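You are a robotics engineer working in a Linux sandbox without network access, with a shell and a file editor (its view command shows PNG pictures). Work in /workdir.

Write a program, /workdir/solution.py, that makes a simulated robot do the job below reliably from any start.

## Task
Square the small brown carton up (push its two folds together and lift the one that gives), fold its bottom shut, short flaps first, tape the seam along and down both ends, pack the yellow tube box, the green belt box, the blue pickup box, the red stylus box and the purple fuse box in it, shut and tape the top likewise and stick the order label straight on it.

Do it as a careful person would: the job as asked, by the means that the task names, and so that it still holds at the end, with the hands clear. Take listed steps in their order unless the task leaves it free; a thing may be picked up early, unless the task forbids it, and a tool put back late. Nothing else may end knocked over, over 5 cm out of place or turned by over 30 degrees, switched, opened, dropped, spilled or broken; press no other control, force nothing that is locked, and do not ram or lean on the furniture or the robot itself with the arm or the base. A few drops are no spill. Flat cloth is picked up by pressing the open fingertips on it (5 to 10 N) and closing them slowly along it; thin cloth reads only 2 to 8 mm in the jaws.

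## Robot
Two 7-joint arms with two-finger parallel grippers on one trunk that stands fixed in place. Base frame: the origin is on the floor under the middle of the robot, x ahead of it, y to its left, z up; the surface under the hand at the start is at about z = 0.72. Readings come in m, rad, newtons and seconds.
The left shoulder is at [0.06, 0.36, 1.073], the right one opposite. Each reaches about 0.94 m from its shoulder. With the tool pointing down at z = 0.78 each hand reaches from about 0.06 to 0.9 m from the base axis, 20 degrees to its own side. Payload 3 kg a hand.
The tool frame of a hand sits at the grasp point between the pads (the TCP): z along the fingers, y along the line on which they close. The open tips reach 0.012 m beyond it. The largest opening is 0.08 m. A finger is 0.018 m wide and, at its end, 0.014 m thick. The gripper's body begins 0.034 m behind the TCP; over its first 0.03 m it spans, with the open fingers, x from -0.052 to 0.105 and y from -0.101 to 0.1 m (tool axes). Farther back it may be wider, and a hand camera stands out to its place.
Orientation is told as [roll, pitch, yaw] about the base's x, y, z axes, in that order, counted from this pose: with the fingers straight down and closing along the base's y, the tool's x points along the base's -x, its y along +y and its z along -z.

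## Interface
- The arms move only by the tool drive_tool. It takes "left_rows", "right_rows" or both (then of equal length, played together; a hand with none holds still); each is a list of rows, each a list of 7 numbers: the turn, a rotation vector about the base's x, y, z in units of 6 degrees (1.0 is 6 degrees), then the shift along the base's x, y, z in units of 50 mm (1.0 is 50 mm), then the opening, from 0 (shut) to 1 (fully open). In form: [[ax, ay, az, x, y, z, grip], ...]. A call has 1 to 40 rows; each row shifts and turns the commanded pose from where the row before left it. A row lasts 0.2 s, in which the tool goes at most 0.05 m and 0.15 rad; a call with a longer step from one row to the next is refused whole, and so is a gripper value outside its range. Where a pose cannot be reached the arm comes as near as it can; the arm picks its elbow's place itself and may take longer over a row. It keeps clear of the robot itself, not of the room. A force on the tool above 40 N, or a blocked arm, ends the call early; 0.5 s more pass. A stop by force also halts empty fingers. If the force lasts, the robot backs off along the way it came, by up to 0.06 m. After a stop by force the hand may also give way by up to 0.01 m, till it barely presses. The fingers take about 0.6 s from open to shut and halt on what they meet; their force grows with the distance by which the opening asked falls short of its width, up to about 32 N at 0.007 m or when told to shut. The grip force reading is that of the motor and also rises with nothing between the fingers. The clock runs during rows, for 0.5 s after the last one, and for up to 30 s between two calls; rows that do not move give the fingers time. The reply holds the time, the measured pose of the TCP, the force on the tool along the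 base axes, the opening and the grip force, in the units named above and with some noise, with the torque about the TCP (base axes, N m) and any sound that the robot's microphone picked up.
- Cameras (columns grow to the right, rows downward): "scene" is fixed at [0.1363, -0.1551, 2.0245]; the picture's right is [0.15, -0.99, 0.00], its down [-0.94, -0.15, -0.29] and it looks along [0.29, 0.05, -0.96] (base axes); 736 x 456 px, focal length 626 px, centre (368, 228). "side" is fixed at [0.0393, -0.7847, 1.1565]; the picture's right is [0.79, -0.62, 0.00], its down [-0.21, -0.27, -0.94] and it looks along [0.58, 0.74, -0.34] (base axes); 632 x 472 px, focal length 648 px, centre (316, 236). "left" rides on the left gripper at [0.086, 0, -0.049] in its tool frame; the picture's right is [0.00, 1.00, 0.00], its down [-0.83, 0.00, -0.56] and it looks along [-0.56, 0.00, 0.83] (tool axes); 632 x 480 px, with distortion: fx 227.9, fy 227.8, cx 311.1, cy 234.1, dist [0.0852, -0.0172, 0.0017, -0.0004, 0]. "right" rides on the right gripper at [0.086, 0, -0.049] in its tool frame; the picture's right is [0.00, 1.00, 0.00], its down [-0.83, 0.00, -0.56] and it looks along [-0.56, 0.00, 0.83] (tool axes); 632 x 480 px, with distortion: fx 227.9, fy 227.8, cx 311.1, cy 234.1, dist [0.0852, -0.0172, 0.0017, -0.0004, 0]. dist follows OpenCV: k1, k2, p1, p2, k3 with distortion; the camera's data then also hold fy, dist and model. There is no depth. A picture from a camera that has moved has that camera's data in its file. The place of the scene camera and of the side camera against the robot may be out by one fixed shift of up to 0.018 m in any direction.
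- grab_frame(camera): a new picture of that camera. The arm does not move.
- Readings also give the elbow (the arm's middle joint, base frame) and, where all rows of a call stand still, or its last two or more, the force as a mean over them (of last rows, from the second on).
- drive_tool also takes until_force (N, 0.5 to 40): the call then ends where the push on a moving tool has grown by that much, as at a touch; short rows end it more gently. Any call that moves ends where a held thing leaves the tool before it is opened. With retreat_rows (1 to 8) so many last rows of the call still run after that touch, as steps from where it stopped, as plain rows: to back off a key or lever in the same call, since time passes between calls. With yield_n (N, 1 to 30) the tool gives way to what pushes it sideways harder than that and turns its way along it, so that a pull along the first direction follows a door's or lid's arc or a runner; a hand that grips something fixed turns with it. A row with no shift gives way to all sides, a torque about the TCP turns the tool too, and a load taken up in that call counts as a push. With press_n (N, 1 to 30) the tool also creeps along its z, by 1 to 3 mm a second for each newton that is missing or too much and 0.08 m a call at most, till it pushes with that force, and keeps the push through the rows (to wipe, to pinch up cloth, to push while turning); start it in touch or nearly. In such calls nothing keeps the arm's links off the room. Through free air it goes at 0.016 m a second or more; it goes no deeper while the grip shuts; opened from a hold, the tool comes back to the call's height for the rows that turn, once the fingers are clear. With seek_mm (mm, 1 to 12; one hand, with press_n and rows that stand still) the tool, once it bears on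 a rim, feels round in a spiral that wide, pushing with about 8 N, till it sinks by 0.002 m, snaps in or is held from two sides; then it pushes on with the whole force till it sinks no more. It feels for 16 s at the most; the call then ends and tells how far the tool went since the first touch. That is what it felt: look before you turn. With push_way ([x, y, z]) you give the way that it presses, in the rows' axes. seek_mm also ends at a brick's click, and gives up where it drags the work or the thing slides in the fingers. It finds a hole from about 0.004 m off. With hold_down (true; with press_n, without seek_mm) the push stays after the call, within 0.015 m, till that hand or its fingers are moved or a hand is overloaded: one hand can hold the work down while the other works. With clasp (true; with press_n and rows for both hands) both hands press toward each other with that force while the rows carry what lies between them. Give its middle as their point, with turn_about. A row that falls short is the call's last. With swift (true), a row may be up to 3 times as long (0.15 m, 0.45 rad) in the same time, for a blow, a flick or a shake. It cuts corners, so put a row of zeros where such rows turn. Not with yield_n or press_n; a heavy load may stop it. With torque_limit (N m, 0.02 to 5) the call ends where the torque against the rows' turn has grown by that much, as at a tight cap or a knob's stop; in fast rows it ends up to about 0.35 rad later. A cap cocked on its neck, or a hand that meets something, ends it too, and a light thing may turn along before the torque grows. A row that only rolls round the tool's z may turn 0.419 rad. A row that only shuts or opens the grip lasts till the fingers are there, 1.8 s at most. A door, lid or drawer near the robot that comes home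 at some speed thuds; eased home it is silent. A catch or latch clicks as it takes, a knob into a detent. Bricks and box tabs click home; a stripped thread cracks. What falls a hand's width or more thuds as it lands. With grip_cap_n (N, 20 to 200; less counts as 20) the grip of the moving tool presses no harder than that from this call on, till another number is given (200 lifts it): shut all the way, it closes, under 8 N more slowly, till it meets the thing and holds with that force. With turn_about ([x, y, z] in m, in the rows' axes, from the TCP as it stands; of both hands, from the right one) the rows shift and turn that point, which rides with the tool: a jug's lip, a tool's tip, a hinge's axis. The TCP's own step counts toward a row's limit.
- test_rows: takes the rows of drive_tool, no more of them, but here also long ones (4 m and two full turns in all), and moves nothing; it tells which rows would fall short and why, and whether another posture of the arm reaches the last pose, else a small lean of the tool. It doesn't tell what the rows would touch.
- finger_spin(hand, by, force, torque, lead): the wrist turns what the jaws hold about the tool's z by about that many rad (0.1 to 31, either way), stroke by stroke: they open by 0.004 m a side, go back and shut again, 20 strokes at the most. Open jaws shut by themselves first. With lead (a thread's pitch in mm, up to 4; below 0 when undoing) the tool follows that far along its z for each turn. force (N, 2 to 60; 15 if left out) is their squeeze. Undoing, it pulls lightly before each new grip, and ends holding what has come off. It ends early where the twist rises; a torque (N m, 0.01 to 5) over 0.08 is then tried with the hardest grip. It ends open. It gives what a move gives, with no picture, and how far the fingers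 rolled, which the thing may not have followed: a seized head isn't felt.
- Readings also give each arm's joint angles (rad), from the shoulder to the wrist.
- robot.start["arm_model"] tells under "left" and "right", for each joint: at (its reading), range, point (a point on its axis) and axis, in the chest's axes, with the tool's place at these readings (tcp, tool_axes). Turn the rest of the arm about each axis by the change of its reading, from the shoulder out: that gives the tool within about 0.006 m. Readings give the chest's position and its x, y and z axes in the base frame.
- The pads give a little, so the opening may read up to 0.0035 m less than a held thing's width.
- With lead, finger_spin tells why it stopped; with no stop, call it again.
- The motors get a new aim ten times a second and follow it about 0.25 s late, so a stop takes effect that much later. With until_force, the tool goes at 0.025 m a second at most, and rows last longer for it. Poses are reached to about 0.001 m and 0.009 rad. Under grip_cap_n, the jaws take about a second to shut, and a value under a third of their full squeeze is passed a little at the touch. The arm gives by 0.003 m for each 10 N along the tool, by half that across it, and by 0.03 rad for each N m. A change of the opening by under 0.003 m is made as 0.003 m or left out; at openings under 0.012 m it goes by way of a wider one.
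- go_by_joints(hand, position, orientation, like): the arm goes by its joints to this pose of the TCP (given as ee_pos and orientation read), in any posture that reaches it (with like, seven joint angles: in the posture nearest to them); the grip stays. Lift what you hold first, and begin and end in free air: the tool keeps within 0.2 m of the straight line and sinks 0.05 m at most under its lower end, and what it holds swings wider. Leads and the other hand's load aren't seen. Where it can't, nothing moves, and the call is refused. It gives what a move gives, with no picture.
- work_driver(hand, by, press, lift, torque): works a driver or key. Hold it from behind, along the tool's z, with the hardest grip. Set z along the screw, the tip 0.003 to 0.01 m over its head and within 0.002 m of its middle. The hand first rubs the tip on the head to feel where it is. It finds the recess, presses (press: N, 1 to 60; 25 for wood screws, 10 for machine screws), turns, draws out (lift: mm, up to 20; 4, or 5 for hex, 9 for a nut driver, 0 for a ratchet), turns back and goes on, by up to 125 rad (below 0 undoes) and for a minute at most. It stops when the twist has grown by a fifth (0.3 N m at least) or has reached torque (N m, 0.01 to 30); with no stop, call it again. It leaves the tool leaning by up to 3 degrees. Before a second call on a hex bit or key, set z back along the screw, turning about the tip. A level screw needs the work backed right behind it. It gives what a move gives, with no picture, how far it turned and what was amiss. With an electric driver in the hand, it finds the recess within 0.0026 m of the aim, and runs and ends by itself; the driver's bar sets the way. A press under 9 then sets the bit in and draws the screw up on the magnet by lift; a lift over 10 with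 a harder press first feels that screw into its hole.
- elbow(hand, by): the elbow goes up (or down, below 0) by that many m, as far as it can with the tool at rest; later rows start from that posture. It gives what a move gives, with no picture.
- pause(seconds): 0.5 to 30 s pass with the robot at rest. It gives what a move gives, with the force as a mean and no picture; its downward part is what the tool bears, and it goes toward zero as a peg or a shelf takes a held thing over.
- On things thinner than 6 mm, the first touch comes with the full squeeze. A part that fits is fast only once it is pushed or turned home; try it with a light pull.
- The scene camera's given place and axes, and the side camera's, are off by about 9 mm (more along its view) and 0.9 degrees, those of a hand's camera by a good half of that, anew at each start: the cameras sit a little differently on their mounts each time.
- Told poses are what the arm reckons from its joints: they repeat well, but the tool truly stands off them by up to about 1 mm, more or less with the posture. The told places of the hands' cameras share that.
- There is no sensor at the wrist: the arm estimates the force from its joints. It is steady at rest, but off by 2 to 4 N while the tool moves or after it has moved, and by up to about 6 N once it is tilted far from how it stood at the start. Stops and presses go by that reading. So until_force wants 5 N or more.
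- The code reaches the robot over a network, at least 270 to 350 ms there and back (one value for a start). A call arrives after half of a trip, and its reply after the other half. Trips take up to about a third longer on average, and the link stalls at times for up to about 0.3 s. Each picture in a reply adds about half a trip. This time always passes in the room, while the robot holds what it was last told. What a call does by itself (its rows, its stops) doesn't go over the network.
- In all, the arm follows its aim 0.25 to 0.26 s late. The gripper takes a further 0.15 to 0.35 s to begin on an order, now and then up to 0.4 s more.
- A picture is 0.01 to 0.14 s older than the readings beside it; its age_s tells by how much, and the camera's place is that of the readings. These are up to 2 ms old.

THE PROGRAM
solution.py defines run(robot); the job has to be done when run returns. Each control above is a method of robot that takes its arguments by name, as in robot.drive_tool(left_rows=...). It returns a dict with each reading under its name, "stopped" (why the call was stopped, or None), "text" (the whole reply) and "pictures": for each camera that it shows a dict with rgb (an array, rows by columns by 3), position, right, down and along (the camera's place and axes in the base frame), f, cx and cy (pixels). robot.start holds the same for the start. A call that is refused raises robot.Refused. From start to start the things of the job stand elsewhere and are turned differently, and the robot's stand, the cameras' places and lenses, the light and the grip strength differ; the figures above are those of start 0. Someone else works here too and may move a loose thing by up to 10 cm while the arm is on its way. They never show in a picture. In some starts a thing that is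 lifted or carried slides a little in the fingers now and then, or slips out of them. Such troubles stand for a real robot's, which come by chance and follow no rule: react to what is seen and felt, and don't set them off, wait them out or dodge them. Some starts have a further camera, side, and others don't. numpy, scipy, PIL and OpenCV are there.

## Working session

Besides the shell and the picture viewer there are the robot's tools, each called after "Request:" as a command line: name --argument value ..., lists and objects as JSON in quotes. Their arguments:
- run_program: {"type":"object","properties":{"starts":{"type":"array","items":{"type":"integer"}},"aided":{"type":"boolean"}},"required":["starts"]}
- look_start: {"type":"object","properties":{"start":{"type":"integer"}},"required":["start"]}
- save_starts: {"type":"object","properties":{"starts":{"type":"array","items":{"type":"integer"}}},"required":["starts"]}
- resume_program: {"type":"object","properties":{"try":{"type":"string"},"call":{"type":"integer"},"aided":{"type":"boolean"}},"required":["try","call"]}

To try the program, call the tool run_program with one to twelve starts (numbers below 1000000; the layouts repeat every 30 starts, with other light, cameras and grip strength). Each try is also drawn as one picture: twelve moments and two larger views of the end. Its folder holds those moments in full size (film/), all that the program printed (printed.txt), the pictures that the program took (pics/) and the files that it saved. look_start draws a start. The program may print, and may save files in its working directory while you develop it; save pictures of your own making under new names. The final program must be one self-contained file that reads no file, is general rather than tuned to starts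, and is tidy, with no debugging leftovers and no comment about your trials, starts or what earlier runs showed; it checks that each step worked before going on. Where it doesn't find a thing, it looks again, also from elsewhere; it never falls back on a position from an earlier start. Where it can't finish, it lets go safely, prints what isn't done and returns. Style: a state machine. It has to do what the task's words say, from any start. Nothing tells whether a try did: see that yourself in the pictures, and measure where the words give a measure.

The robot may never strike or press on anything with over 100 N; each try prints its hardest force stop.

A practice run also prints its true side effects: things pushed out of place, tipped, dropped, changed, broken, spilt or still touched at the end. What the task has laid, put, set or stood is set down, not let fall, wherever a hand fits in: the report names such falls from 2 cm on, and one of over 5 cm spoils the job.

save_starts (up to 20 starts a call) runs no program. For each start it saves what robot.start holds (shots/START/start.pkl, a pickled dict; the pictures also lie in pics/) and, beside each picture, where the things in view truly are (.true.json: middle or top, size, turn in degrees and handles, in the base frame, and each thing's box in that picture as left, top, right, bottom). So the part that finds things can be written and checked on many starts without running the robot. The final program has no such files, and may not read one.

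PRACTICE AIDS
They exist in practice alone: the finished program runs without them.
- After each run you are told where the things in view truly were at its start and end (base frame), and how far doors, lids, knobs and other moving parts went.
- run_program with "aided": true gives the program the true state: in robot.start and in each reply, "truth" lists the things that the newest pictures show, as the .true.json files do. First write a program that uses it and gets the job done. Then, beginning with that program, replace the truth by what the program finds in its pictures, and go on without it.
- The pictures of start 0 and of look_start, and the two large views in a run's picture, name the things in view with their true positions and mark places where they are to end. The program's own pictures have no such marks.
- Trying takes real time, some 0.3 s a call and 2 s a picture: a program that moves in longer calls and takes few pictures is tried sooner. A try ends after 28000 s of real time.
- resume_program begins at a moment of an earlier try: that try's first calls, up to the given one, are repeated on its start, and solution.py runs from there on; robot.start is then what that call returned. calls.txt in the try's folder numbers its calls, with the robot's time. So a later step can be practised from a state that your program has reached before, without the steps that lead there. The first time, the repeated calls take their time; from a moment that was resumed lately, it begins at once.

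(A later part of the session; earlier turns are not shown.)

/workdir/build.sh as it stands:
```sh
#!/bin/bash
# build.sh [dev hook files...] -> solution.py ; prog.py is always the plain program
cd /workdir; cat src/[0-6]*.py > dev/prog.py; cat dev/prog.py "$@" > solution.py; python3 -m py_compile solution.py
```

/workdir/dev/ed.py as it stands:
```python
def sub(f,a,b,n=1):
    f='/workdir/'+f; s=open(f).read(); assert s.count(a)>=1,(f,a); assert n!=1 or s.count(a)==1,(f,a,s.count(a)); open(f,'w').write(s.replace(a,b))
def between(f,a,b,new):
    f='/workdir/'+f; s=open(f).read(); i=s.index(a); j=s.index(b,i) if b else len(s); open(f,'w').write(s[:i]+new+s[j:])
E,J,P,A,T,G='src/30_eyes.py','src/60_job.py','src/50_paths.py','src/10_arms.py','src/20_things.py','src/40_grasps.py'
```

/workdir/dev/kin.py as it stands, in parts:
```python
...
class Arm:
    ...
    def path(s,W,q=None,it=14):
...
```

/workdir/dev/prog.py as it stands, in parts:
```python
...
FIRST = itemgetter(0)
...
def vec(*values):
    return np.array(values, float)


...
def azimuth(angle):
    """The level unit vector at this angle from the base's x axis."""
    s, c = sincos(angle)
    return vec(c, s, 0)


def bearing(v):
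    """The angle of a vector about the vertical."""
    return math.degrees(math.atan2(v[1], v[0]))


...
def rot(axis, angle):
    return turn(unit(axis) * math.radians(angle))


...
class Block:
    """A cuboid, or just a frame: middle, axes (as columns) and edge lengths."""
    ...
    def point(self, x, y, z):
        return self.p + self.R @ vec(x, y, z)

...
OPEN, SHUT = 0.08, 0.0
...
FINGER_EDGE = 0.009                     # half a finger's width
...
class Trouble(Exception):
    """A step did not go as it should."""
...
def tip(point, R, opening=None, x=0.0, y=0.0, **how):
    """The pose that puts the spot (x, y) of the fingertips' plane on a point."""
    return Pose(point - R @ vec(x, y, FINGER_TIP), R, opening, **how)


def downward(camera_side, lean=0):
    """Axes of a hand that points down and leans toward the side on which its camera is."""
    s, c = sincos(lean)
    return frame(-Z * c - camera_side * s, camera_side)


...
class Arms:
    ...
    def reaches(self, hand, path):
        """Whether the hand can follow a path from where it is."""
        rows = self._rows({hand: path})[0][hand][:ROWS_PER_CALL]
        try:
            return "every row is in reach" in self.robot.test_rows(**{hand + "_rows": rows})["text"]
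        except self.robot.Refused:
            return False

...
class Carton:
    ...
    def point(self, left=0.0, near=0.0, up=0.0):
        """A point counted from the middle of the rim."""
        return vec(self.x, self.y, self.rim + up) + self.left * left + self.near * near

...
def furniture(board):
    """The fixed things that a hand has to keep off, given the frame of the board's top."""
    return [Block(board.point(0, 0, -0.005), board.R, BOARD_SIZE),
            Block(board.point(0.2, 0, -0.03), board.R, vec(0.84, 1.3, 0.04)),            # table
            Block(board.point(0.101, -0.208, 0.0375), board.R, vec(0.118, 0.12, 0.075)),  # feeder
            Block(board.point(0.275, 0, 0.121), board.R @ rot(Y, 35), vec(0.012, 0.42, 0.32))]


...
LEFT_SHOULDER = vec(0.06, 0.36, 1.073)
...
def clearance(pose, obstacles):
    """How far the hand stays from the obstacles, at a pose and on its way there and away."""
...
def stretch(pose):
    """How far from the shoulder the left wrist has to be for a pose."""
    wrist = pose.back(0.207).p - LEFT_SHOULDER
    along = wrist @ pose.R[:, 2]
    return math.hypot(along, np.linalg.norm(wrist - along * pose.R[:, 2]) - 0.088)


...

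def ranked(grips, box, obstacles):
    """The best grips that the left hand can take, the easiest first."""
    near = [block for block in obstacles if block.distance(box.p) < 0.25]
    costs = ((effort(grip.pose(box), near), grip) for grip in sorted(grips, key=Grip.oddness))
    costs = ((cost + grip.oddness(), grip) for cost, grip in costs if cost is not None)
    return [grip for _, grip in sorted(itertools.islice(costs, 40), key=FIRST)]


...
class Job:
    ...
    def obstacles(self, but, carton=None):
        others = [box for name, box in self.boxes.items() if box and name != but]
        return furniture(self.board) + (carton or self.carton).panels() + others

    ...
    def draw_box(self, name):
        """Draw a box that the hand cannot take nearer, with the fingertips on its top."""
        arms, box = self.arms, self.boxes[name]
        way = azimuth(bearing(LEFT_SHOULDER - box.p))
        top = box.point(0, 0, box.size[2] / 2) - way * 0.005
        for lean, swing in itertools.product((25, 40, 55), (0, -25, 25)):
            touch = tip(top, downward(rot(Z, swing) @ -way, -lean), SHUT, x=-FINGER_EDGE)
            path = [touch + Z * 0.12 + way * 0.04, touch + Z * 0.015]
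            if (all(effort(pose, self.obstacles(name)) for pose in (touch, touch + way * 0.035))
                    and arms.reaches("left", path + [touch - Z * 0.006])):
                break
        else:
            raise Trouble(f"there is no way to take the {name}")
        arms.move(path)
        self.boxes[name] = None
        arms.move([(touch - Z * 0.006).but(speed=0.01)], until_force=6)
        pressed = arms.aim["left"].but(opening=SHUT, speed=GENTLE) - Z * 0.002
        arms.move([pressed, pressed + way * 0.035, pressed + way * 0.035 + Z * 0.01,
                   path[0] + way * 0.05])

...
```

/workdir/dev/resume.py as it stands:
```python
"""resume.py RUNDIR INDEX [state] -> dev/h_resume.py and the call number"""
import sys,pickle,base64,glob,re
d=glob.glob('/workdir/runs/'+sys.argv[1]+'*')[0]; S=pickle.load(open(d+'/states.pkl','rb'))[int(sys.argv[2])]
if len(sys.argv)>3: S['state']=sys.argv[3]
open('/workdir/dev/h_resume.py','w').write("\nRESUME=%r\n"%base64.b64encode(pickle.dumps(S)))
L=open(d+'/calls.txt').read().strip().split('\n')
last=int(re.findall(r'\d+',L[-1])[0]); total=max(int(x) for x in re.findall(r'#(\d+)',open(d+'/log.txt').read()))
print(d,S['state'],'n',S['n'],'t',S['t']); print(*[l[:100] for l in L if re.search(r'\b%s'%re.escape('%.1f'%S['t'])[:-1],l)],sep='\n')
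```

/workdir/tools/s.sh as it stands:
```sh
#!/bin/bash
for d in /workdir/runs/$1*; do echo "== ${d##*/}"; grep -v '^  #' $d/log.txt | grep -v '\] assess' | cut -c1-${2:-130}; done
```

```bash
cd /workdir && export OMP_NUM_THREADS=1 && ./build.sh && cat > /tmp/t1.py <<'E'
import sys; sys.path.insert(0,'/workdir')
from dev.prog import *
import itertools
board=Block(vec(0.66,-0.2,0.73),np.eye(3),None)
obst=furniture(board)
for (x,y,yaw,size) in ((0.92,0.109,-65,(0.085,0.034,0.034)),(0.94,0.1,-70,(0.085,0.034,0.034)),(0.94,0.1,-20,(0.085,0.034,0.034)),(0.92,0.15,0,(0.048,0.048,0.034)),(0.9,0.05,-90,(0.075,0.045,0.022))):
    box=Block(vec(x,y,0.72+size[2]/2),rot(Z,yaw),vec(*size))
    way = azimuth(bearing(LEFT_SHOULDER - box.p))
    corner=np.sign(way@box.R[:,:2])*(box.size[:2]/2-0.009)
    print(x,y,yaw)
    for share in (0,0.5,1):
        top=box.point(*corner*share,box.size[2]/2)
        out=[]
        for lean in (25,40,50,55,60,65,70):
            for flip in (0,1):
                R=downward(-way,-lean) if not flip else downward(way,lean)
                t=tip(top,R,SHUT,x=-FINGER_EDGE if not flip else FINGER_EDGE)
                out.append('%d%s:%.3f/%.0f'%(lean,'f'*flip,stretch(t),clearance(t,obst)*1000))
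        print('  ',share,' '.join(out))
E
python3 /tmp/t1.py
```

```text
0.92 0.109 -65
   0 25:0.748/-1 25f:0.748/-1 40:0.723/11 40f:0.723/-0 50:0.718/18 50f:0.718/-9 55:0.719/21 55f:0.719/-19 60:0.722/22 60f:0.722/-18 65:0.728/16 65f:0.728/-20 70:0.736/11 70f:0.736/-20
   0.5 25:0.734/15 25f:0.734/15 40:0.710/25 40f:0.710/-0 50:0.705/28 50f:0.705/-9 55:0.706/23 55f:0.706/-19 60:0.709/19 60f:0.709/-18 65:0.715/13 65f:0.715/-20 70:0.722/9 70f:0.722/-20
   1 25:0.720/31 25f:0.720/30 40:0.697/34 40f:0.697/-0 50:0.692/24 50f:0.692/-9 55:0.693/18 55f:0.693/-19 60:0.697/13 60f:0.697/-18 65:0.702/9 65f:0.702/-20 70:0.709/5 70f:0.709/-20
0.94 0.1 -70
   0 25:0.769/-3 25f:0.769/-3 40:0.744/-6 40f:0.744/-6 50:0.739/1 50f:0.739/-9 55:0.739/3 55f:0.739/-19 60:0.742/4 60f:0.742/-18 65:0.748/4 65f:0.748/-20 70:0.755/4 70f:0.755/-20
   0.5 25:0.756/4 25f:0.756/4 40:0.732/9 40f:0.732/-0 50:0.726/14 50f:0.726/-9 55:0.727/17 55f:0.727/-19 60:0.730/19 60f:0.730/-18 65:0.736/16 65f:0.736/-20 70:0.743/11 70f:0.743/-20
   1 25:0.744/19 25f:0.744/19 40:0.719/25 40f:0.719/-0 50:0.714/30 50f:0.714/-9 55:0.715/27 55f:0.715/-19 60:0.718/22 60f:0.718/-18 65:0.724/16 65f:0.724/-20 70:0.730/11 70f:0.730/-20
0.94 0.1 -20
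   0 25:0.769/-3 25f:0.769/-3 40:0.744/-6 40f:0.744/-6 50:0.739/1 50f:0.739/-9 55:0.739/3 55f:0.739/-19 60:0.742/4 60f:0.742/-18 65:0.748/4 65f:0.748/-20 70:0.755/4 70f:0.755/-20
   0.5 25:0.752/-3 25f:0.752/-3 40:0.728/8 40f:0.728/-0 50:0.723/15 50f:0.723/-9 55:0.724/17 55f:0.724/-19 60:0.727/17 60f:0.727/-18 65:0.732/15 65f:0.732/-20 70:0.740/11 70f:0.740/-20
   1 25:0.736/10 25f:0.736/10 40:0.712/22 40f:0.712/-0 50:0.707/26 50f:0.707/-9 55:0.708/21 55f:0.708/-19 60:0.711/18 60f:0.711/-18 65:0.717/12 65f:0.717/-20 70:0.724/7 70f:0.724/-20
0.92 0.15 0
   0 25:0.737/34 25f:0.737/30 40:0.713/34 40f:0.713/-0 50:0.708/33 50f:0.708/-9 55:0.709/27 55f:0.709/-19 60:0.713/22 60f:0.713/-18 65:0.718/16 65f:0.718/-20 70:0.726/11 70f:0.726/-20
   0.5 25:0.729/34 25f:0.729/30 40:0.705/34 40f:0.705/-0 50:0.700/30 50f:0.700/-9 55:0.701/26 55f:0.701/-19 60:0.704/20 60f:0.704/-18 65:0.710/15 65f:0.710/-20 70:0.718/9 70f:0.718/-20
   1 25:0.720/34 25f:0.720/30 40:0.696/34 40f:0.696/-0 50:0.691/26 50f:0.691/-9 55:0.692/21 55f:0.692/-19 60:0.696/17 60f:0.696/-18 65:0.702/12 65f:0.702/-20 70:0.709/6 70f:0.709/-20
0.9 0.05 -90
   0 25:0.750/-2 25f:0.750/-2 40:0.726/3 40f:0.726/-2 50:0.722/13 50f:0.722/-19 55:0.723/8 55f:0.723/-20 60:0.727/6 60f:0.727/-19 65:0.732/-1 65f:0.732/-19 70:0.740/-3 70f:0.740/-19
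   0.5 25:0.739/6 25f:0.739/6 40:0.716/18 40f:0.716/-2 50:0.711/11 50f:0.711/-19 55:0.713/5 55f:0.713/-20 60:0.716/1 60f:0.716/-19 65:0.722/-1 65f:0.722/-19 70:0.729/-3 70f:0.729/-19
   1 25:0.728/16 25f:0.728/16 40:0.705/22 40f:0.705/-2 50:0.701/11 50f:0.701/-19 55:0.702/5 55f:0.702/-20 60:0.706/-0 60f:0.706/-19 65:0.712/-4 65f:0.712/-19 70:0.717/-3 70f:0.717/-19
```

```bash
cd /workdir && export OMP_NUM_THREADS=1 && python3 - <<'E'
exec(open('dev/ed.py').read())
between(J,'''        top = box.point(0, 0, box.size[2] / 2) - way * 0.005''','''        else:
            raise Trouble(f"there is no way to take the {name}")''','''        for touch in drawing_touches(box, way, self.obstacles(name))[:20]:
            path = [touch + Z * 0.12 + way * 0.06, touch + Z * 0.015]
            if arms.reaches("left", path + [touch - Z * 0.006]):
                break
''')
sub(G,'''def ranked(grips''','''def drawing_touches(box, way, obstacles):
    """Poses with the fingertips on a box, from which it can be drawn along, the best first."""
    corner = np.sign(way @ box.R[:, :2]) * (box.size[:2] / 2 - FINGER_EDGE)
    touches = []
    for share, lean, swing in itertools.product((0, 0.35, 0.7, 1), (25, 40, 50), (0, -25, 25)):
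        pose = tip(box.point(*corner * share, box.size[2] / 2),
                   downward(rot(Z, swing) @ -way, -lean), SHUT, x=-FINGER_EDGE)
        if min(clearance(pose + way * drawn, obstacles) for drawn in (0, 0.035)) > 0.002:
            cost = share + lean / 100 + abs(swing) / 50 + max(0, stretch(pose) - 0.695) * 70
            touches.append((cost, pose))
    return [pose for _, pose in sorted(touches, key=FIRST)]


def ranked(grips''')
E
python3 dev/resume.py 103_start4026 19 | cut -c1-150; cat dev/h_opt.py; cat dev/h_o2.py; grep -n "STOP_AT" dev/h_log.py | head
```

```text
/workdir/runs/103_start4026 pack n 107 t 297.9
105 297.9 s go_by_joints

STOP_AT=(None,None); MAX_TROUBLES=8

STOP_AT=('stand',None); MAX_TROUBLES=2
54:        if name==STOP_AT[0] and (STOP_AT[1] is None or c.posture==STOP_AT[1]): raise SystemExit
83:STOP_AT=(None,None); MAX_TROUBLES=0; _TROUBLES=[]; RESUME=None
```

```bash
cd /workdir && tools/s.sh 103_start4044 140 | grep -n -A40 "pack t" | grep -v find_carton | head -50; grep -n "met something" -B6 runs/103_start4044/log.txt | cut -c1-200 | head -40
```

```text
33:[19] pack t=328 upright 0.607 -0.039 y88.9 s-3 [  1   1 -84 -85]
34-  see find_box [0.94] 0s ('yellow', [78.5, 20.5, 74.7], 'yaw90', 'tilt0', 'h0.034', [-0.5, 0.4, 0.0], -90.0, 0)
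36-  see shows_inside [] 0s True
37:[20] pack t=354 upright 0.605 -0.039 y88.1 s-4 [  2   1 -84 -85]
38-  see find_box [0.83, 0.97] 0s ('green ', [70.4, 20.6, 74.1], 'yaw90', 'tilt0', 'h0.022', [-0.8, 1.0, 0.0], -90.0, 0)
39-  TROUBLE the fingers met something at the green belt box
41:[22] pack t=373 upright 0.607 -0.039 y88.9 s-3 [  0   2 -84 -85]
42-  see shows_inside [] 0s False
43-  see shows_inside [] 0s False
44-  see find_box [0.68, 0.72, 0.72, 0.75, 0.78, 0.89, 0.89, 0.43] 1s ('green ', [70.2, 20.6, 75.3], 'yaw-180', 'tilt0', 'h0.045', [-2.6, 1.4, 
45-  see find_box [0.93] 0s ('green ', [70.5, 20.6, 74.1], 'yaw-180', 'tilt0', 'h0.022', [0.2, 0.9, 0.0], -90.0, 0)
46-  see find_box [0.9, 0.7] 0s ('green ', [70.5, 20.6, 74.1], 'yaw-180', 'tilt0', 'h0.022', [0.2, 0.7, 0.0], -90.0, 0)
47-  TROUBLE the fingers met something at the green belt box
49:[24] pack t=411 upright 0.608 -0.039 y88.8 s-3 [ -1   2 -84 -84]
50-  see shows_inside [] 0s False
51-  see shows_inside [] 0s False
52-  see find_box [0.74, 0.72, 0.41, 0.75, 0.89, 0.92, 0.45] 1s ('green ', [70.2, 20.7, 75.3], 'yaw2', 'tilt0', 'h0.045', [-3.4, 1.5, 11.5], -9
53-  see find_box [1.0] 0s ('green ', [70.5, 20.6, 74.1], 'yaw0', 'tilt0', 'h0.022', [0.0, 0.9, 0.0], -90.0, 0)
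54-  see find_box [0.98] 0s ('green ', [70.5, 20.6, 74.1], 'yaw-0', 'tilt0', 'h0.022', [0.1, 0.8, 0.0], -90.0, 0)
55-  TROUBLE the fingers met something at the green belt box
57:[26] pack t=444 upright 0.608 -0.039 y88.9 s-3 [ -1   2 -84 -85]
58-  see shows_inside [] 0s False
59-  see shows_inside [] 0s False
60-  see find_box [0.74, 0.72, 0.72, 0.74, 0.85, 0.91, 0.43, 0.44] 1s ('green ', [70.2, 20.6, 75.3], 'yaw-180', 'tilt0', 'h0.045', [-3.0, 1.1, 
61-  see find_box [0.96] 0s ('green ', [70.5, 20.6, 74.1], 'yaw-180', 'tilt0', 'h0.022', [-0.0, 0.9, 0.0], -90.0, 0)
62-  see find_box [0.97] 0s ('green ', [70.5, 20.6, 74.1], 'yaw-180', 'tilt0', 'h0.022', [-0.1, 1.0, 0.0], -90.0, 0)
63-  TROUBLE the fingers met something at the green belt box
65:[28] pack t=484 upright 0.607 -0.039 y88.9 s-3 [  1   1 -84 -84]
66-  see shows_inside [] 0s False
67-  see shows_inside [] 0s False
68-  see find_box [0.73, 0.75, 0.43, 0.75, 0.8, 0.89, 0.48, 0.44] 1s ('green ', [70.2, 20.7, 75.3], 'yaw1', 'tilt0', 'h0.045', [-2.8, 2.1, 11.5
69-  see find_box [0.97] 0s ('green ', [70.5, 20.6, 74.1], 'yaw0', 'tilt0', 'h0.022', [0.0, 0.7, 0.0], -90.0, 0)
70-  see find_box [0.97] 0s ('green ', [70.5, 20.6, 74.1], 'yaw-0', 'tilt0', 'h0.022', [0.1, 0.7, 0.0], -90.0, 0)
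71-  TROUBLE the fingers met something at the green belt box
73:[30] pack t=523 upright 0.607 -0.038 y89.0 s-3 [  0   1 -84 -85]
74-  see shows_inside [] 0s False
75-  see shows_inside [] 0s False
76-  see find_box [0.73, 0.75, 0.42, 0.74, 0.8, 0.9, 0.45, 0.45] 1s ('green ', [70.2, 20.7, 75.3], 'yaw2', 'tilt0', 'h0.045', [-3.1, 1.8, 11.5]
77-  see find_box [0.98] 0s ('green ', [70.5, 20.6, 74.1], 'yaw0', 'tilt0', 'h0.022', [0.0, 1.1, 0.0], -90.0, 0)
78-  see find_box [0.96] 0s ('green ', [70.5, 20.6, 74.1], 'yaw0', 'tilt0', 'h0.022', [0.0, 1.1, 0.0], -90.0, 0)
80-  see shows_inside [] 0s True
81:[31] pack t=566 upright 0.605 -0.039 y88.7 s-3 [  2   0 -81 -85]
82-  see find_box [0.97] 0s ('blue p', [80.7, 30.3, 74.3], 'yaw14', 'tilt14', 'h0.034', [0.0, 0.5, -1.3], 13.0, 15)
84-  see shows_inside [] 0s True
85:[32] pack t=590 upright 0.608 -0.039 y88.6 s-2 [  0   2 -83 -85]
86-  see find_box [1.0] 0s ('red st', [72.9, 36.2, 73.3], 'yaw-179', 'tilt0', 'h0.026', [-0.4, 1.4, 0.0], 90.0, 0)
88-  see shows_inside [] 0s True
89:[33] pack t=618 upright 0.608 -0.039 y88.7 s-2 [  0   2 -83 -85]
90-  see find_box [0.72, 0.73, 0.73, 0.72, 0.68, 0.67, 0.67, 0.68] 1s ('purple', [64.0, 19.9, 74.1], 'yaw134', 'tilt0', 'h0.022', [0.3, 2.5, 0.
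91-  see find_box [0.85, 0.85, 0.85, 0.85] 1s ('purple', [64.0, 19.9, 74.1], 'yaw132', 'tilt0', 'h0.022', [-0.4, 2.0, 0.0], -49.0, 0)
212-  #127 ~ le[0.4,-0.5,0.6][0.2,-0.1,-0.0] G0
213-  see find_box [0.83, 0.97] 0s ('green ', [70.4, 20.6, 74.1], 'yaw90', 'tilt0', 'h0.022', [-0.8, 1.0, 0.0], -90.0, 0)
214-  #129 t361 drive l[0.7042,0.214,0.7814]F[-1,-1,-1]w0.0628  C[0.608,-0.109,0.775]y179t90 bbf90 btf-82 bw93 ftf-83 lbf90 ltf0 lw87
215-  #129 ~ le[-0.0,1.0,-0.6][-0.2,-0.0,-0.1] G0
216-  #130 t364 drive l[0.7045,0.2137,0.7624]F[-2,-1,1]w0.0628 stopped in row 7 (left hand): the force on the tool changed by as much as was asked; the commanded pose now lies on the row's line, as fa
217-  #130 ~ le[0.0,0.0,0.0][0.0,0.0,0.0] G0
218:  TROUBLE the fingers met something at the green belt box
--
247-  #150 ~ le[0.9,0.3,-0.5][-0.1,-0.0,-0.1] G0
248-  see find_box [0.9, 0.7] 0s ('green ', [70.5, 20.6, 74.1], 'yaw-180', 'tilt0', 'h0.022', [0.2, 0.7, 0.0], -90.0, 0)
249-  #152 t401 drive l[0.7044,0.2126,0.7813]F[-1,0,-2]w0.0628  C[0.608,-0.109,0.775]y179t90 bbf90 btf-82 bw93 ftf-83 lbf90 ltf0 lw87
250-  #152 ~ le[-0.8,-0.1,-0.7][-0.1,0.1,-0.0] G0
251-  #153 t404 drive l[0.7048,0.2127,0.7629]F[-2,-1,0]w0.063 stopped in row 8 (left hand): the force on the tool changed by as much as was asked; the commanded pose now lies on the row's line, as far
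252-  #153 ~ le[0.0,0.0,0.0][0.0,0.0,0.0] G0
253:  TROUBLE the fingers met something at the green belt box
--
280-  #171 ~ le[-0.0,-0.1,-0.0][-0.0,0.2,0.0] G0
281-  see find_box [0.98] 0s ('green ', [70.5, 20.6, 74.1], 'yaw-0', 'tilt0', 'h0.022', [0.1, 0.8, 0.0], -90.0, 0)
282-  #173 t435 drive l[0.705,0.2129,0.7818]F[-1,0,1]w0.063  C[0.608,-0.109,0.775]y179t90 bbf90 btf-82 bw93 ftf-83 lbf90 ltf0 lw87
283-  #173 ~ le[-0.1,0.1,-0.2][-0.2,-0.0,0.1] G0
284-  #174 t438 drive l[0.7052,0.2132,0.7629]F[-1,-1,1]w0.0628 stopped in row 8 (left hand): the force on the tool changed by as much as was asked; the commanded pose now lies on the row's line, as fa
285-  #174 ~ le[0.0,0.0,0.0][0.0,0.0,0.0] G0
286:  TROUBLE the fingers met something at the green belt box
--
313-  #192 ~ le[0.9,0.1,0.6][-0.3,-0.0,-0.3] G0
314-  see find_box [0.97] 0s ('green ', [70.5, 20.6, 74.1], 'yaw-180', 'tilt0', 'h0.022', [-0.1, 1.0, 0.0], -90.0, 0)
315-  #194 t473 drive l[0.705,0.2131,0.7825]F[-1,-1,0]w0.0628  C[0.608,-0.109,0.775]y179t90 bbf90 btf-82 bw93 ftf-83 lbf90 ltf0 lw87
316-  #194 ~ le[0.1,0.1,0.5][0.2,-0.2,0.3] G0
317-  #195 t475 drive l[0.705,0.2126,0.763]F[-1,0,1]w0.063 stopped in row 8 (left hand): the force on the tool changed by as much as was asked; the commanded pose now lies on the row's line, as far al
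318-  #195 ~ le[0.0,0.0,0.0][0.0,0.0,0.0] G0
319:  TROUBLE the fingers met something at the green belt box
--
348-  #215 ~ le[0.7,-0.4,0.8][-0.1,-0.3,-0.1] G0
349-  see find_box [0.97] 0s ('green ', [70.5, 20.6, 74.1], 'yaw-0', 'tilt0', 'h0.022', [0.1, 0.7, 0.0], -90.0, 0)
350-  #217 t513 drive l[0.7053,0.213,0.782]F[-1,-1,0]w0.0628  C[0.608,-0.109,0.775]y179t90 bbf90 btf-82 bw93 ftf-83 lbf90 ltf0 lw87
351-  #217 ~ le[0.2,0.3,-0.0][0.2,0.1,0.3] G0
352-  #218 t516 drive l[0.7055,0.2133,0.7628]F[-1,0,0]w0.0628 stopped in row 8 (left hand): the force on the tool changed by as much as was asked; the commanded pose now lies on the row's line, as far
353-  #218 ~ le[0.0,0.0,0.0][0.0,0.0,0.0] G0
354:  TROUBLE the fingers met something at the green belt box
```

```bash
cd /workdir && tools/s.sh 103_start4044 160 | grep -n "purple\|clear\|TROUB" | head; tools/s.sh 103_start4048 150 | grep -v find_carton | grep -A26 "pack t" | head -60
```

```text
7:  see find_box [0.59, 0.63, 0.63, 0.59, 0.64, 0.64, 0.64, 0.64] 4s ('purple', [56.4, 17.8, 74.1], 'yaw129', 'tilt0', 'h0.022', [0.4, 1.7, 0.0], -50.0, 0)
8:[1] clear t=14 lying 0.635 -0.049 y0.1 s88 [0 0 0 0]
39:  TROUBLE the fingers met something at the green belt box
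47:  TROUBLE the fingers met something at the green belt box
55:  TROUBLE the fingers met something at the green belt box
63:  TROUBLE the fingers met something at the green belt box
71:  TROUBLE the fingers met something at the green belt box
90:  see find_box [0.72, 0.73, 0.73, 0.72, 0.68, 0.67, 0.67, 0.68] 1s ('purple', [64.0, 19.9, 74.1], 'yaw134', 'tilt0', 'h0.022', [0.3, 2.5, 0.0], -49.0, 0)
91:  see find_box [0.85, 0.85, 0.85, 0.85] 1s ('purple', [64.0, 19.9, 74.1], 'yaw132', 'tilt0', 'h0.022', [-0.4, 2.0, 0.0], -49.0, 0)
[19] pack t=306 upright 0.609 -0.072 y88.6 s-3 [  1   0 -85 -85]
  see find_box [1.0] 0s ('yellow', [78.7, 15.5, 74.7], 'yaw90', 'tilt0', 'h0.034', [1.5, 0.1, 0.0], -90.0, 0)
  see shows_inside [] 0s True
[20] pack t=331 upright 0.608 -0.073 y88.0 s-4 [  3   0 -82 -85]
  see find_box [0.97] 0s ('green ', [86.5, 12.5, 73.6], 'yaw-25', 'tilt10', 'h0.022', [1.1, 0.3, 0.3], -25.0, 7)
  TROUBLE the fingers met something at the green belt box
[22] pack t=354 upright 0.609 -0.072 y88.6 s-3 [  2   0 -85 -85]
  see shows_inside [] 0s False
  see shows_inside [] 0s False
  see find_box [0.98] 0s ('green ', [87.1, 12.7, 73.1], 'yaw154', 'tilt0', 'h0.022', [7.2, 1.8, -5.0], -25.0, 7)
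  see find_box [0.93] 0s ('green ', [86.5, 12.6, 73.9], 'yaw155', 'tilt13', 'h0.022', [1.3, 0.5, 3.0], -25.0, 7)
  see find_box [0.86, 0.21, 0.2, 0.86, 0.81, 0.27, 0.19, 0.81] 1s ('green ', [86.4, 12.6, 73.7], 'yaw155', 'tilt10', 'h0.022', [0.4, 0.8, 1.2], -25.0,
  TROUBLE there is no free place for the green belt box
[24] pack t=400 upright 0.609 -0.072 y88.5 s-3 [  2   0 -85 -85]
  see find_box [0.44, 0.64, 0.44, 0.87, 0.44, 0.55, 0.5, 0.88] 1s ('green ', [86.1, 12.6, 73.7], 'yaw154', 'tilt9', 'h0.022', [-3.0, 0.9, 0.6], -25.0,
  TROUBLE a pose was out of reach
[26] pack t=439 upright 0.609 -0.072 y88.7 s-3 [  2   0 -85 -85]
  see shows_inside [] 0s False
  see shows_inside [] 0s False
  see find_box [0.99] 0s ('green ', [87.3, 12.6, 73.1], 'yaw154', 'tilt0', 'h0.022', [6.5, 2.0, -5.0], -24.0, 7)
  see find_box [0.92] 0s ('green ', [86.7, 12.5, 73.9], 'yaw156', 'tilt12', 'h0.022', [1.5, 1.0, 2.7], -24.0, 7)
  see find_box [0.88, 0.2, 0.19, 0.86, 0.26, 0.2] 1s ('green ', [86.7, 12.5, 73.7], 'yaw155', 'tilt9', 'h0.022', [0.7, 0.5, 0.7], -24.0, 7)
  see find_box [0.91, 0.84] 0s ('green ', [86.7, 12.4, 73.6], 'yaw155', 'tilt8', 'h0.022', [0.8, 0.5, 0.0], -24.0, 7)
[27] pack t=502 upright 0.609 -0.072 y88.7 s-3 [  2   0 -85 -85]
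  see find_box [0.39, 0.39, 0.39, 0.77, 0.29, 0.29, 0.29, 0.3] 1s ('green ', [64.1, 30.9, 73.1], 'yaw-89', 'tilt0', 'h0.022', [0.8, 1.2, 0.0], 91.0, 0
  see shows_inside [] 0s True
[28] pack t=528 upright 0.608 -0.073 y88.3 s-4 [  3   0 -81 -84]
  see find_box [0.67, 0.67, 0.67, 1.0] 0s ('blue p', [50.8, 20.7, 74.7], 'yaw81', 'tilt0', 'h0.034', [1.5, 0.8, 0.0], 81.0, 0)
  see shows_inside [] 0s True
[29] pack t=551 upright 0.609 -0.073 y88.5 s-3 [  2   1 -82 -85]
  see find_box [0.58, 1.0] 0s ('red st', [73.3, 30.6, 73.3], 'yaw179', 'tilt0', 'h0.026', [0.8, 0.1, 0.0], -90.0, 0)
  see shows_inside [] 0s True
[30] pack t=580 upright 0.609 -0.073 y88.1 s-4 [  2   1 -82 -84]
  see find_box [1.0] 0s ('purple', [53.4, 12.0, 74.1], 'yaw70', 'tilt0', 'h0.022', [1.0, 0.6, 0.0], -110.0, 0)
  see shows_inside [] 0s True
[32] fold_short t=607 upright 0.609 -0.073 y88.6 s-3 [  2   0 -84 -84]
[34] fold_long t=628 upright 0.609 -0.072 y88.6 s-4 [ 62  58 -84 -85]
[35] inspect_flaps t=654 upright 0.609 -0.072 y88.6 s-4 [90 90 90 90]
[36] tape t=657 upright 0.601 -0.070 y89.9 s-4 [90 90 90 90]
  see find_gun [0.97, 0.97] 0s ([685.9, -468.1, 774.0], [-0.0, 0.0, -0.2])
  see find_gun_sli [1.0] 0s [1.3, -0.0, -1.9]
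[37] inspect_tape t=726 upright 0.601 -0.070 y89.9 s-4 [90 90 90 90]
  see taped [0.4, 0.42, 0.42, 0.39, 0.12, 0.11, 0.12, 0.15, 0.25, 0.23, 0.25, 0.22] 0s True
[38] stow_gun t=734 upright 0.601 -0.070 y90.5 s-1 [90 90 90 90]
  see find_gun [0.96, 0.97] 0s ([685.9, -469.0, 774.0], [-0.0, 0.0, -0.1])
[39] label t=737 upright 0.601 -0.070 y90.5 s-1 [90 90 90 90]
  see find_label [1.0] 0s [723.2, -360.0, 805.0]
[40] press_label t=771 upright 0.601 -0.070 y90.5 s-1 [90 90 90 90]
  see find_laid_la [0.77] 0s ([601.6, -31.7, 821.0], (-0.7), [0.601, -0.034, 0.82])
[41] inspect_label t=794 upright 0.603 -0.070 y90.7 s-2 [90 90 90 90]
  see find_laid_la [0.74] 0s ([601.3, -31.8, 821.0], (-0.5), [0.601, -0.034, 0.82])
END t=798 grip 29.8
```

```bash
cd /workdir && grep -n "def find_box" -A62 src/30_eyes.py
```

```text
365:    def find_box(self, views, name, board, expected=None):
366-        """A box, with its z axis upward and its other axes as near as can be to the expected."""
367-        item = ITEMS[name]
368-        masks = [colour_mask(view, item.colour) for view in views]
369-        places = dense_places(views, masks, board.point(0.03, 0.19, 0), (0.27, 0.4),
370-                              BOARD_TOP + 0.015, (0.044, 0.044), 0.04)
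371-        side = 1.6 * max(item.size) + 0.03
372-        best, box = 0.35, None
373-        for place in places:
374-            readings = box_hulls(views, item.colour, Block(place, np.eye(3), vec(side, side, 0.05)))
375-            for face, (k, hulls) in itertools.product(range(3), enumerate(readings)):
376-                doubt = 0.12 * (face > 0) + 0.018 * k       # boxes mostly lie on their usual face
377-                if hulls and best + doubt < 0.92:
378-                    support, found = measure_box(hulls, np.roll(item.size, face), board)
379-                    if support - doubt > best:
380-                        best, box = support - doubt, found
381-        if box is None or expected is None:
382-            return box
383-        turns = [Block(box.p, box.R @ rot(Z, 90 * k), box.size[[k % 2, 1 - k % 2, 2]])
384-                 for k in range(4)]
385-        return min(turns, key=lambda other: np.abs(other.corners() - expected.corners()).sum())
386-
387-    def find_gun(self, views, board):
388-        """The frame of the tape gun, if it lies with its hub upward."""
389-        masks = [colour_mask(view, RED) for view in views]
390-        top = BOARD_TOP + GUN_HEIGHT + HUB[2]
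391-        fits = []
392-        for hub in dense_places(views, masks, board.point(0, -0.2, 0), (0.25, 0.4), top,
393-                                (0.052, 0.052), 0.6):
394-            def redness(gun):
395-                points = np.array([gun.point(x, 0, -0.005) for x in np.linspace(0, 0.12, 12)])
396-                return sum(sample(mask, view.project(points)).sum()
397-                           for view, mask in zip(views, masks))
398-
399-            guess = max((Block(hub - rot(Z, yaw) @ HUB, rot(Z, yaw)) for yaw in range(0, 360, 3)),
400-                        key=redness)
401-            reaches = (16, 10, 6, 4, 3, 2, 2)
402-            fits.append(fit_gun(views, guess, [0.01, 0.01, 1e-4, 1e-4, 1e-4, 0.1], reaches))
403-            support, gun = fit_gun(views, guess, [0.01, 0.01, 0.01, 0.15, 0.15, 0.1], reaches)
404-            fits.append((support - 0.15, gun))
405-        support, gun = max(fits, key=FIRST, default=(0, None))
406-        return gun if support > 0.65 else None
407-
408-    def find_gun_slide(self):
409-        """How far the gun has slid in the right hand, told by the inner edge of its roll."""
410-        hand = self.arms.pose("right")
411-        view = replace(self.look("right")[0], screens=[])
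412-
413-        def scene(slide):
414-            core = Disc(hand.p + hand.R @ (ROLL_CORE + slide), hand.R, vec(0.0762, 0.0762, 0))
415-            return [(view, -view.light, [core])]
416-
417-        slide, support = fit(scene, np.zeros(3), [0.01, 0.002, 0.004],
418-                             (60, 40, 24, 16, 10, 6, 4, 3))
419-        return slide * vec(1, 0, 1) if support > 0.5 else None
420-
421-    def find_label(self, views, board):
422-        return fit_label(views, board.part((0.063, -0.208, 0.075), LABEL_SIZE))
423-
424-    def shows_inside(self, views, carton, name):
425-        """Whether a box's colour shows in the carton, outside dark corners whose grain has any."""
426-        bottom = Block(carton.point(0, 0, -0.05), rot(Z, carton.yaw), vec(0.11, 0.19, 0.05))
427-        for view in views:
```

```bash
cd /workdir && grep -n "TROUBLE" runs/103_start4048/log.txt | cut -c1-80; awk 'NR>=200 && NR<=345' runs/103_start4048/log.txt | grep -v "~ \|find_carton\|shows_inside" | sed 's/  C\[.*//; s/stopped in row/STOP/' | cut -c1-130 | grep -v " r\[" | head -70
```

```text
220:  TROUBLE the fingers met something at the green belt box
251:  TROUBLE there is no free place for the green belt box
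278:  TROUBLE a pose was out of reach
  #119 t320 drive l[0.7856,0.1628,0.9286]F[0,-1,0]w0.033
  #120 t323 drive l[0.6523,-0.0636,0.9388]F[1,-1,-1]w0.033
  #123 t326 drive l[0.6515,-0.0671,0.8075]F[0,-2,0]w0.033
  #124 t328 drive l[0.6515,-0.0672,0.7885]F[-1,-1,4]w0.033
  #125 t331 drive l[0.6515,-0.0665,0.9603]F[-1,-2,-1]w0.043
[20] pack t=331 upright 0.608 -0.073 y88.0 s-4 [  3   0 -82 -85]
  #128 t339 drive l[0.8181,0.1399,0.8231]F[0,-1,1]w0.063
  see find_box [0.97] 0s ('green ', [86.5, 12.5, 73.6], 'yaw-25', 'tilt10', 'h0.022', [1.1, 0.3, 0.3], -25.0, 7)
  #131 t341 drive l[0.8482,0.1397,0.768]F[0,-1,-1]w0.063
  #132 t344 drive l[0.8592,0.1287,0.7426]F[-1,-1,0]w0.063 STOP 8 (left hand): the force on the tool changed by as much as was aske
  TROUBLE the fingers met something at the green belt box
  #133 t348 drive l[0.8608,0.1293,1.0596]F[-1,-3,0]w0.073
[21] assess t=349 upright 0.608 -0.073 y88.0 s-4 [  3   0 -82 -85]
  #136 t354 go_by l[0.6138,0.0768,1.0194]F[0,-1,1]w0.08
[22] pack t=354 upright 0.609 -0.072 y88.6 s-3 [  2   0 -85 -85]
  #140 t361 drive l[0.6595,-0.0728,0.9786]F[0,0,0]w0.08
  #141 t363 go_by l[0.6592,-0.0735,0.9773]F[0,-1,0]w0.08
  #143 t367 drive l[0.6075,-0.1218,0.9782]F[1,0,0]w0.08
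  #145 t370 drive l[0.5998,0.1305,1.0302]F[1,-2,0]w0.08
  see find_box [0.98] 0s ('green ', [87.1, 12.7, 73.1], 'yaw154', 'tilt0', 'h0.022', [7.2, 1.8, -5.0], -25.0, 7)
  #148 t379 drive l[0.8191,0.1508,0.8173]F[0,-2,1]w0.063
  see find_box [0.93] 0s ('green ', [86.5, 12.6, 73.9], 'yaw155', 'tilt13', 'h0.022', [1.3, 0.5, 3.0], -25.0, 7)
  #150 t381 drive l[0.8178,0.1524,0.9491]F[0,-2,0]w0.063
  #152 t388 drive l[0.83,0.1443,0.8297]F[0,-1,0]w0.063
  see find_box [0.86, 0.21, 0.2, 0.86, 0.81, 0.27, 0.19, 0.81] 1s ('green ', [86.4, 12.6, 73.7], 'yaw155', 'tilt10', 'h0.022', [0.
  TROUBLE there is no free place for the green belt box
  #154 t393 drive l[0.8296,0.1454,1.0588]F[0,-2,1]w0.073
[23] assess t=395 upright 0.609 -0.072 y88.6 s-3 [  2   0 -85 -85]
  #157 t400 go_by l[0.6129,0.0776,1.0193]F[0,-2,-1]w0.08
[24] pack t=400 upright 0.609 -0.072 y88.5 s-3 [  2   0 -85 -85]
  #162 t407 drive l[0.8053,0.1604,0.8296]F[0,-2,1]w0.063
  see find_box [0.44, 0.64, 0.44, 0.87, 0.44, 0.55, 0.5, 0.88] 1s ('green ', [86.1, 12.6, 73.7], 'yaw154', 'tilt9', 'h0.022', [-3.
  #165 t410 drive l[0.8224,0.1471,0.7736]F[0,-2,0]w0.063
  #166 t413 drive l[0.8338,0.1397,0.748]F[0,-2,1]w0.063
  #167 t415 drive l[0.8337,0.1397,0.7478]F[0,-2,1]w0.0438
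  #168 t417 drive l[0.8334,0.1396,0.9303]F[1,-2,1]w0.0438
  #169 t420 drive l[0.5193,0.371,0.9303]F[0,-2,0]w0.0438
  #170 t422 drive l[0.5209,0.3706,0.8466]F[0,-1,1]w0.0438  left hand out of reach, approached as far as the arm can: row 4 (row 4:
  TROUBLE a pose was out of reach
  #171 t425 drive l[0.8345,0.1399,0.9399]F[-1,-2,0]w0.0438
  #172 t427 drive l[0.8359,0.1398,0.7672]F[0,-2,0]w0.0438
  #173 t428 drive l[0.8354,0.1396,0.7476]F[-2,-2,4]w0.0438
  #174 t431 drive l[0.8239,0.1475,0.959]F[1,-2,0]w0.0538
  #175 t434 drive l[0.8235,0.1471,1.0595]F[0,-2,-1]w0.0638
[25] assess t=435 upright 0.609 -0.072 y88.5 s-3 [  2   0 -85 -85]
  #178 t439 go_by l[0.6132,0.0777,1.0196]F[2,-1,1]w0.0798
[26] pack t=439 upright 0.609 -0.072 y88.7 s-3 [  2   0 -85 -85]
  #182 t445 drive l[0.6578,-0.0739,0.9776]F[0,0,0]w0.0798
  #183 t447 go_by l[0.659,-0.0736,0.9785]F[0,-1,-1]w0.0798
  #185 t451 drive l[0.6092,-0.1224,0.9787]F[0,-1,0]w0.0798
  #187 t454 drive l[0.5997,0.1306,1.0302]F[0,-2,1]w0.0798
  see find_box [0.99] 0s ('green ', [87.3, 12.6, 73.1], 'yaw154', 'tilt0', 'h0.022', [6.5, 2.0, -5.0], -24.0, 7)
  #190 t463 drive l[0.8211,0.1507,0.8155]F[0,-1,1]w0.0627
  see find_box [0.92] 0s ('green ', [86.7, 12.5, 73.9], 'yaw156', 'tilt12', 'h0.022', [1.5, 1.0, 2.7], -24.0, 7)
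  #192 t465 drive l[0.8198,0.1517,0.9496]F[0,-2,0]w0.0627
  #194 t472 drive l[0.8316,0.1472,0.8292]F[1,-2,1]w0.0627
  see find_box [0.88, 0.2, 0.19, 0.86, 0.26, 0.2] 1s ('green ', [86.7, 12.5, 73.7], 'yaw155', 'tilt9', 'h0.022', [0.7, 0.5, 0.7], 
  #196 t475 drive l[0.8317,0.1451,0.95]F[0,-2,0]w0.0627
  #198 t482 drive l[0.8048,0.1617,0.8268]F[-1,-2,0]w0.0627
  see find_box [0.91, 0.84] 0s ('green ', [86.7, 12.4, 73.6], 'yaw155', 'tilt8', 'h0.022', [0.8, 0.5, 0.0], -24.0, 7)
  #201 t484 drive l[0.828,0.1459,0.7733]F[0,-1,0]w0.0627
  #202 t487 drive l[0.8399,0.1368,0.7459]F[0,-2,1]w0.0627
  #203 t489 drive l[0.84,0.1371,0.7459]F[0,-2,1]w0.0445
  #204 t491 drive l[0.8402,0.1376,0.9295]F[-1,-2,0]w0.0445
  #205 t495 drive l[0.6408,0.2786,0.93]F[1,-2,2]w0.0445
  #206 t497 drive l[0.6414,0.2788,0.7583]F[-1,-1,1]w0.0445
  #207 t498 drive l[0.6418,0.279,0.7389]F[0,-1,2]w0.0445
  #208 t502 drive l[0.6413,0.2607,0.9587]F[0,-1,2]w0.0544
[27] pack t=502 upright 0.609 -0.072 y88.7 s-3 [  2   0 -85 -85]
  #210 t506 drive l[0.6416,0.3159,0.832]F[0,-2,0]w0.0634
```

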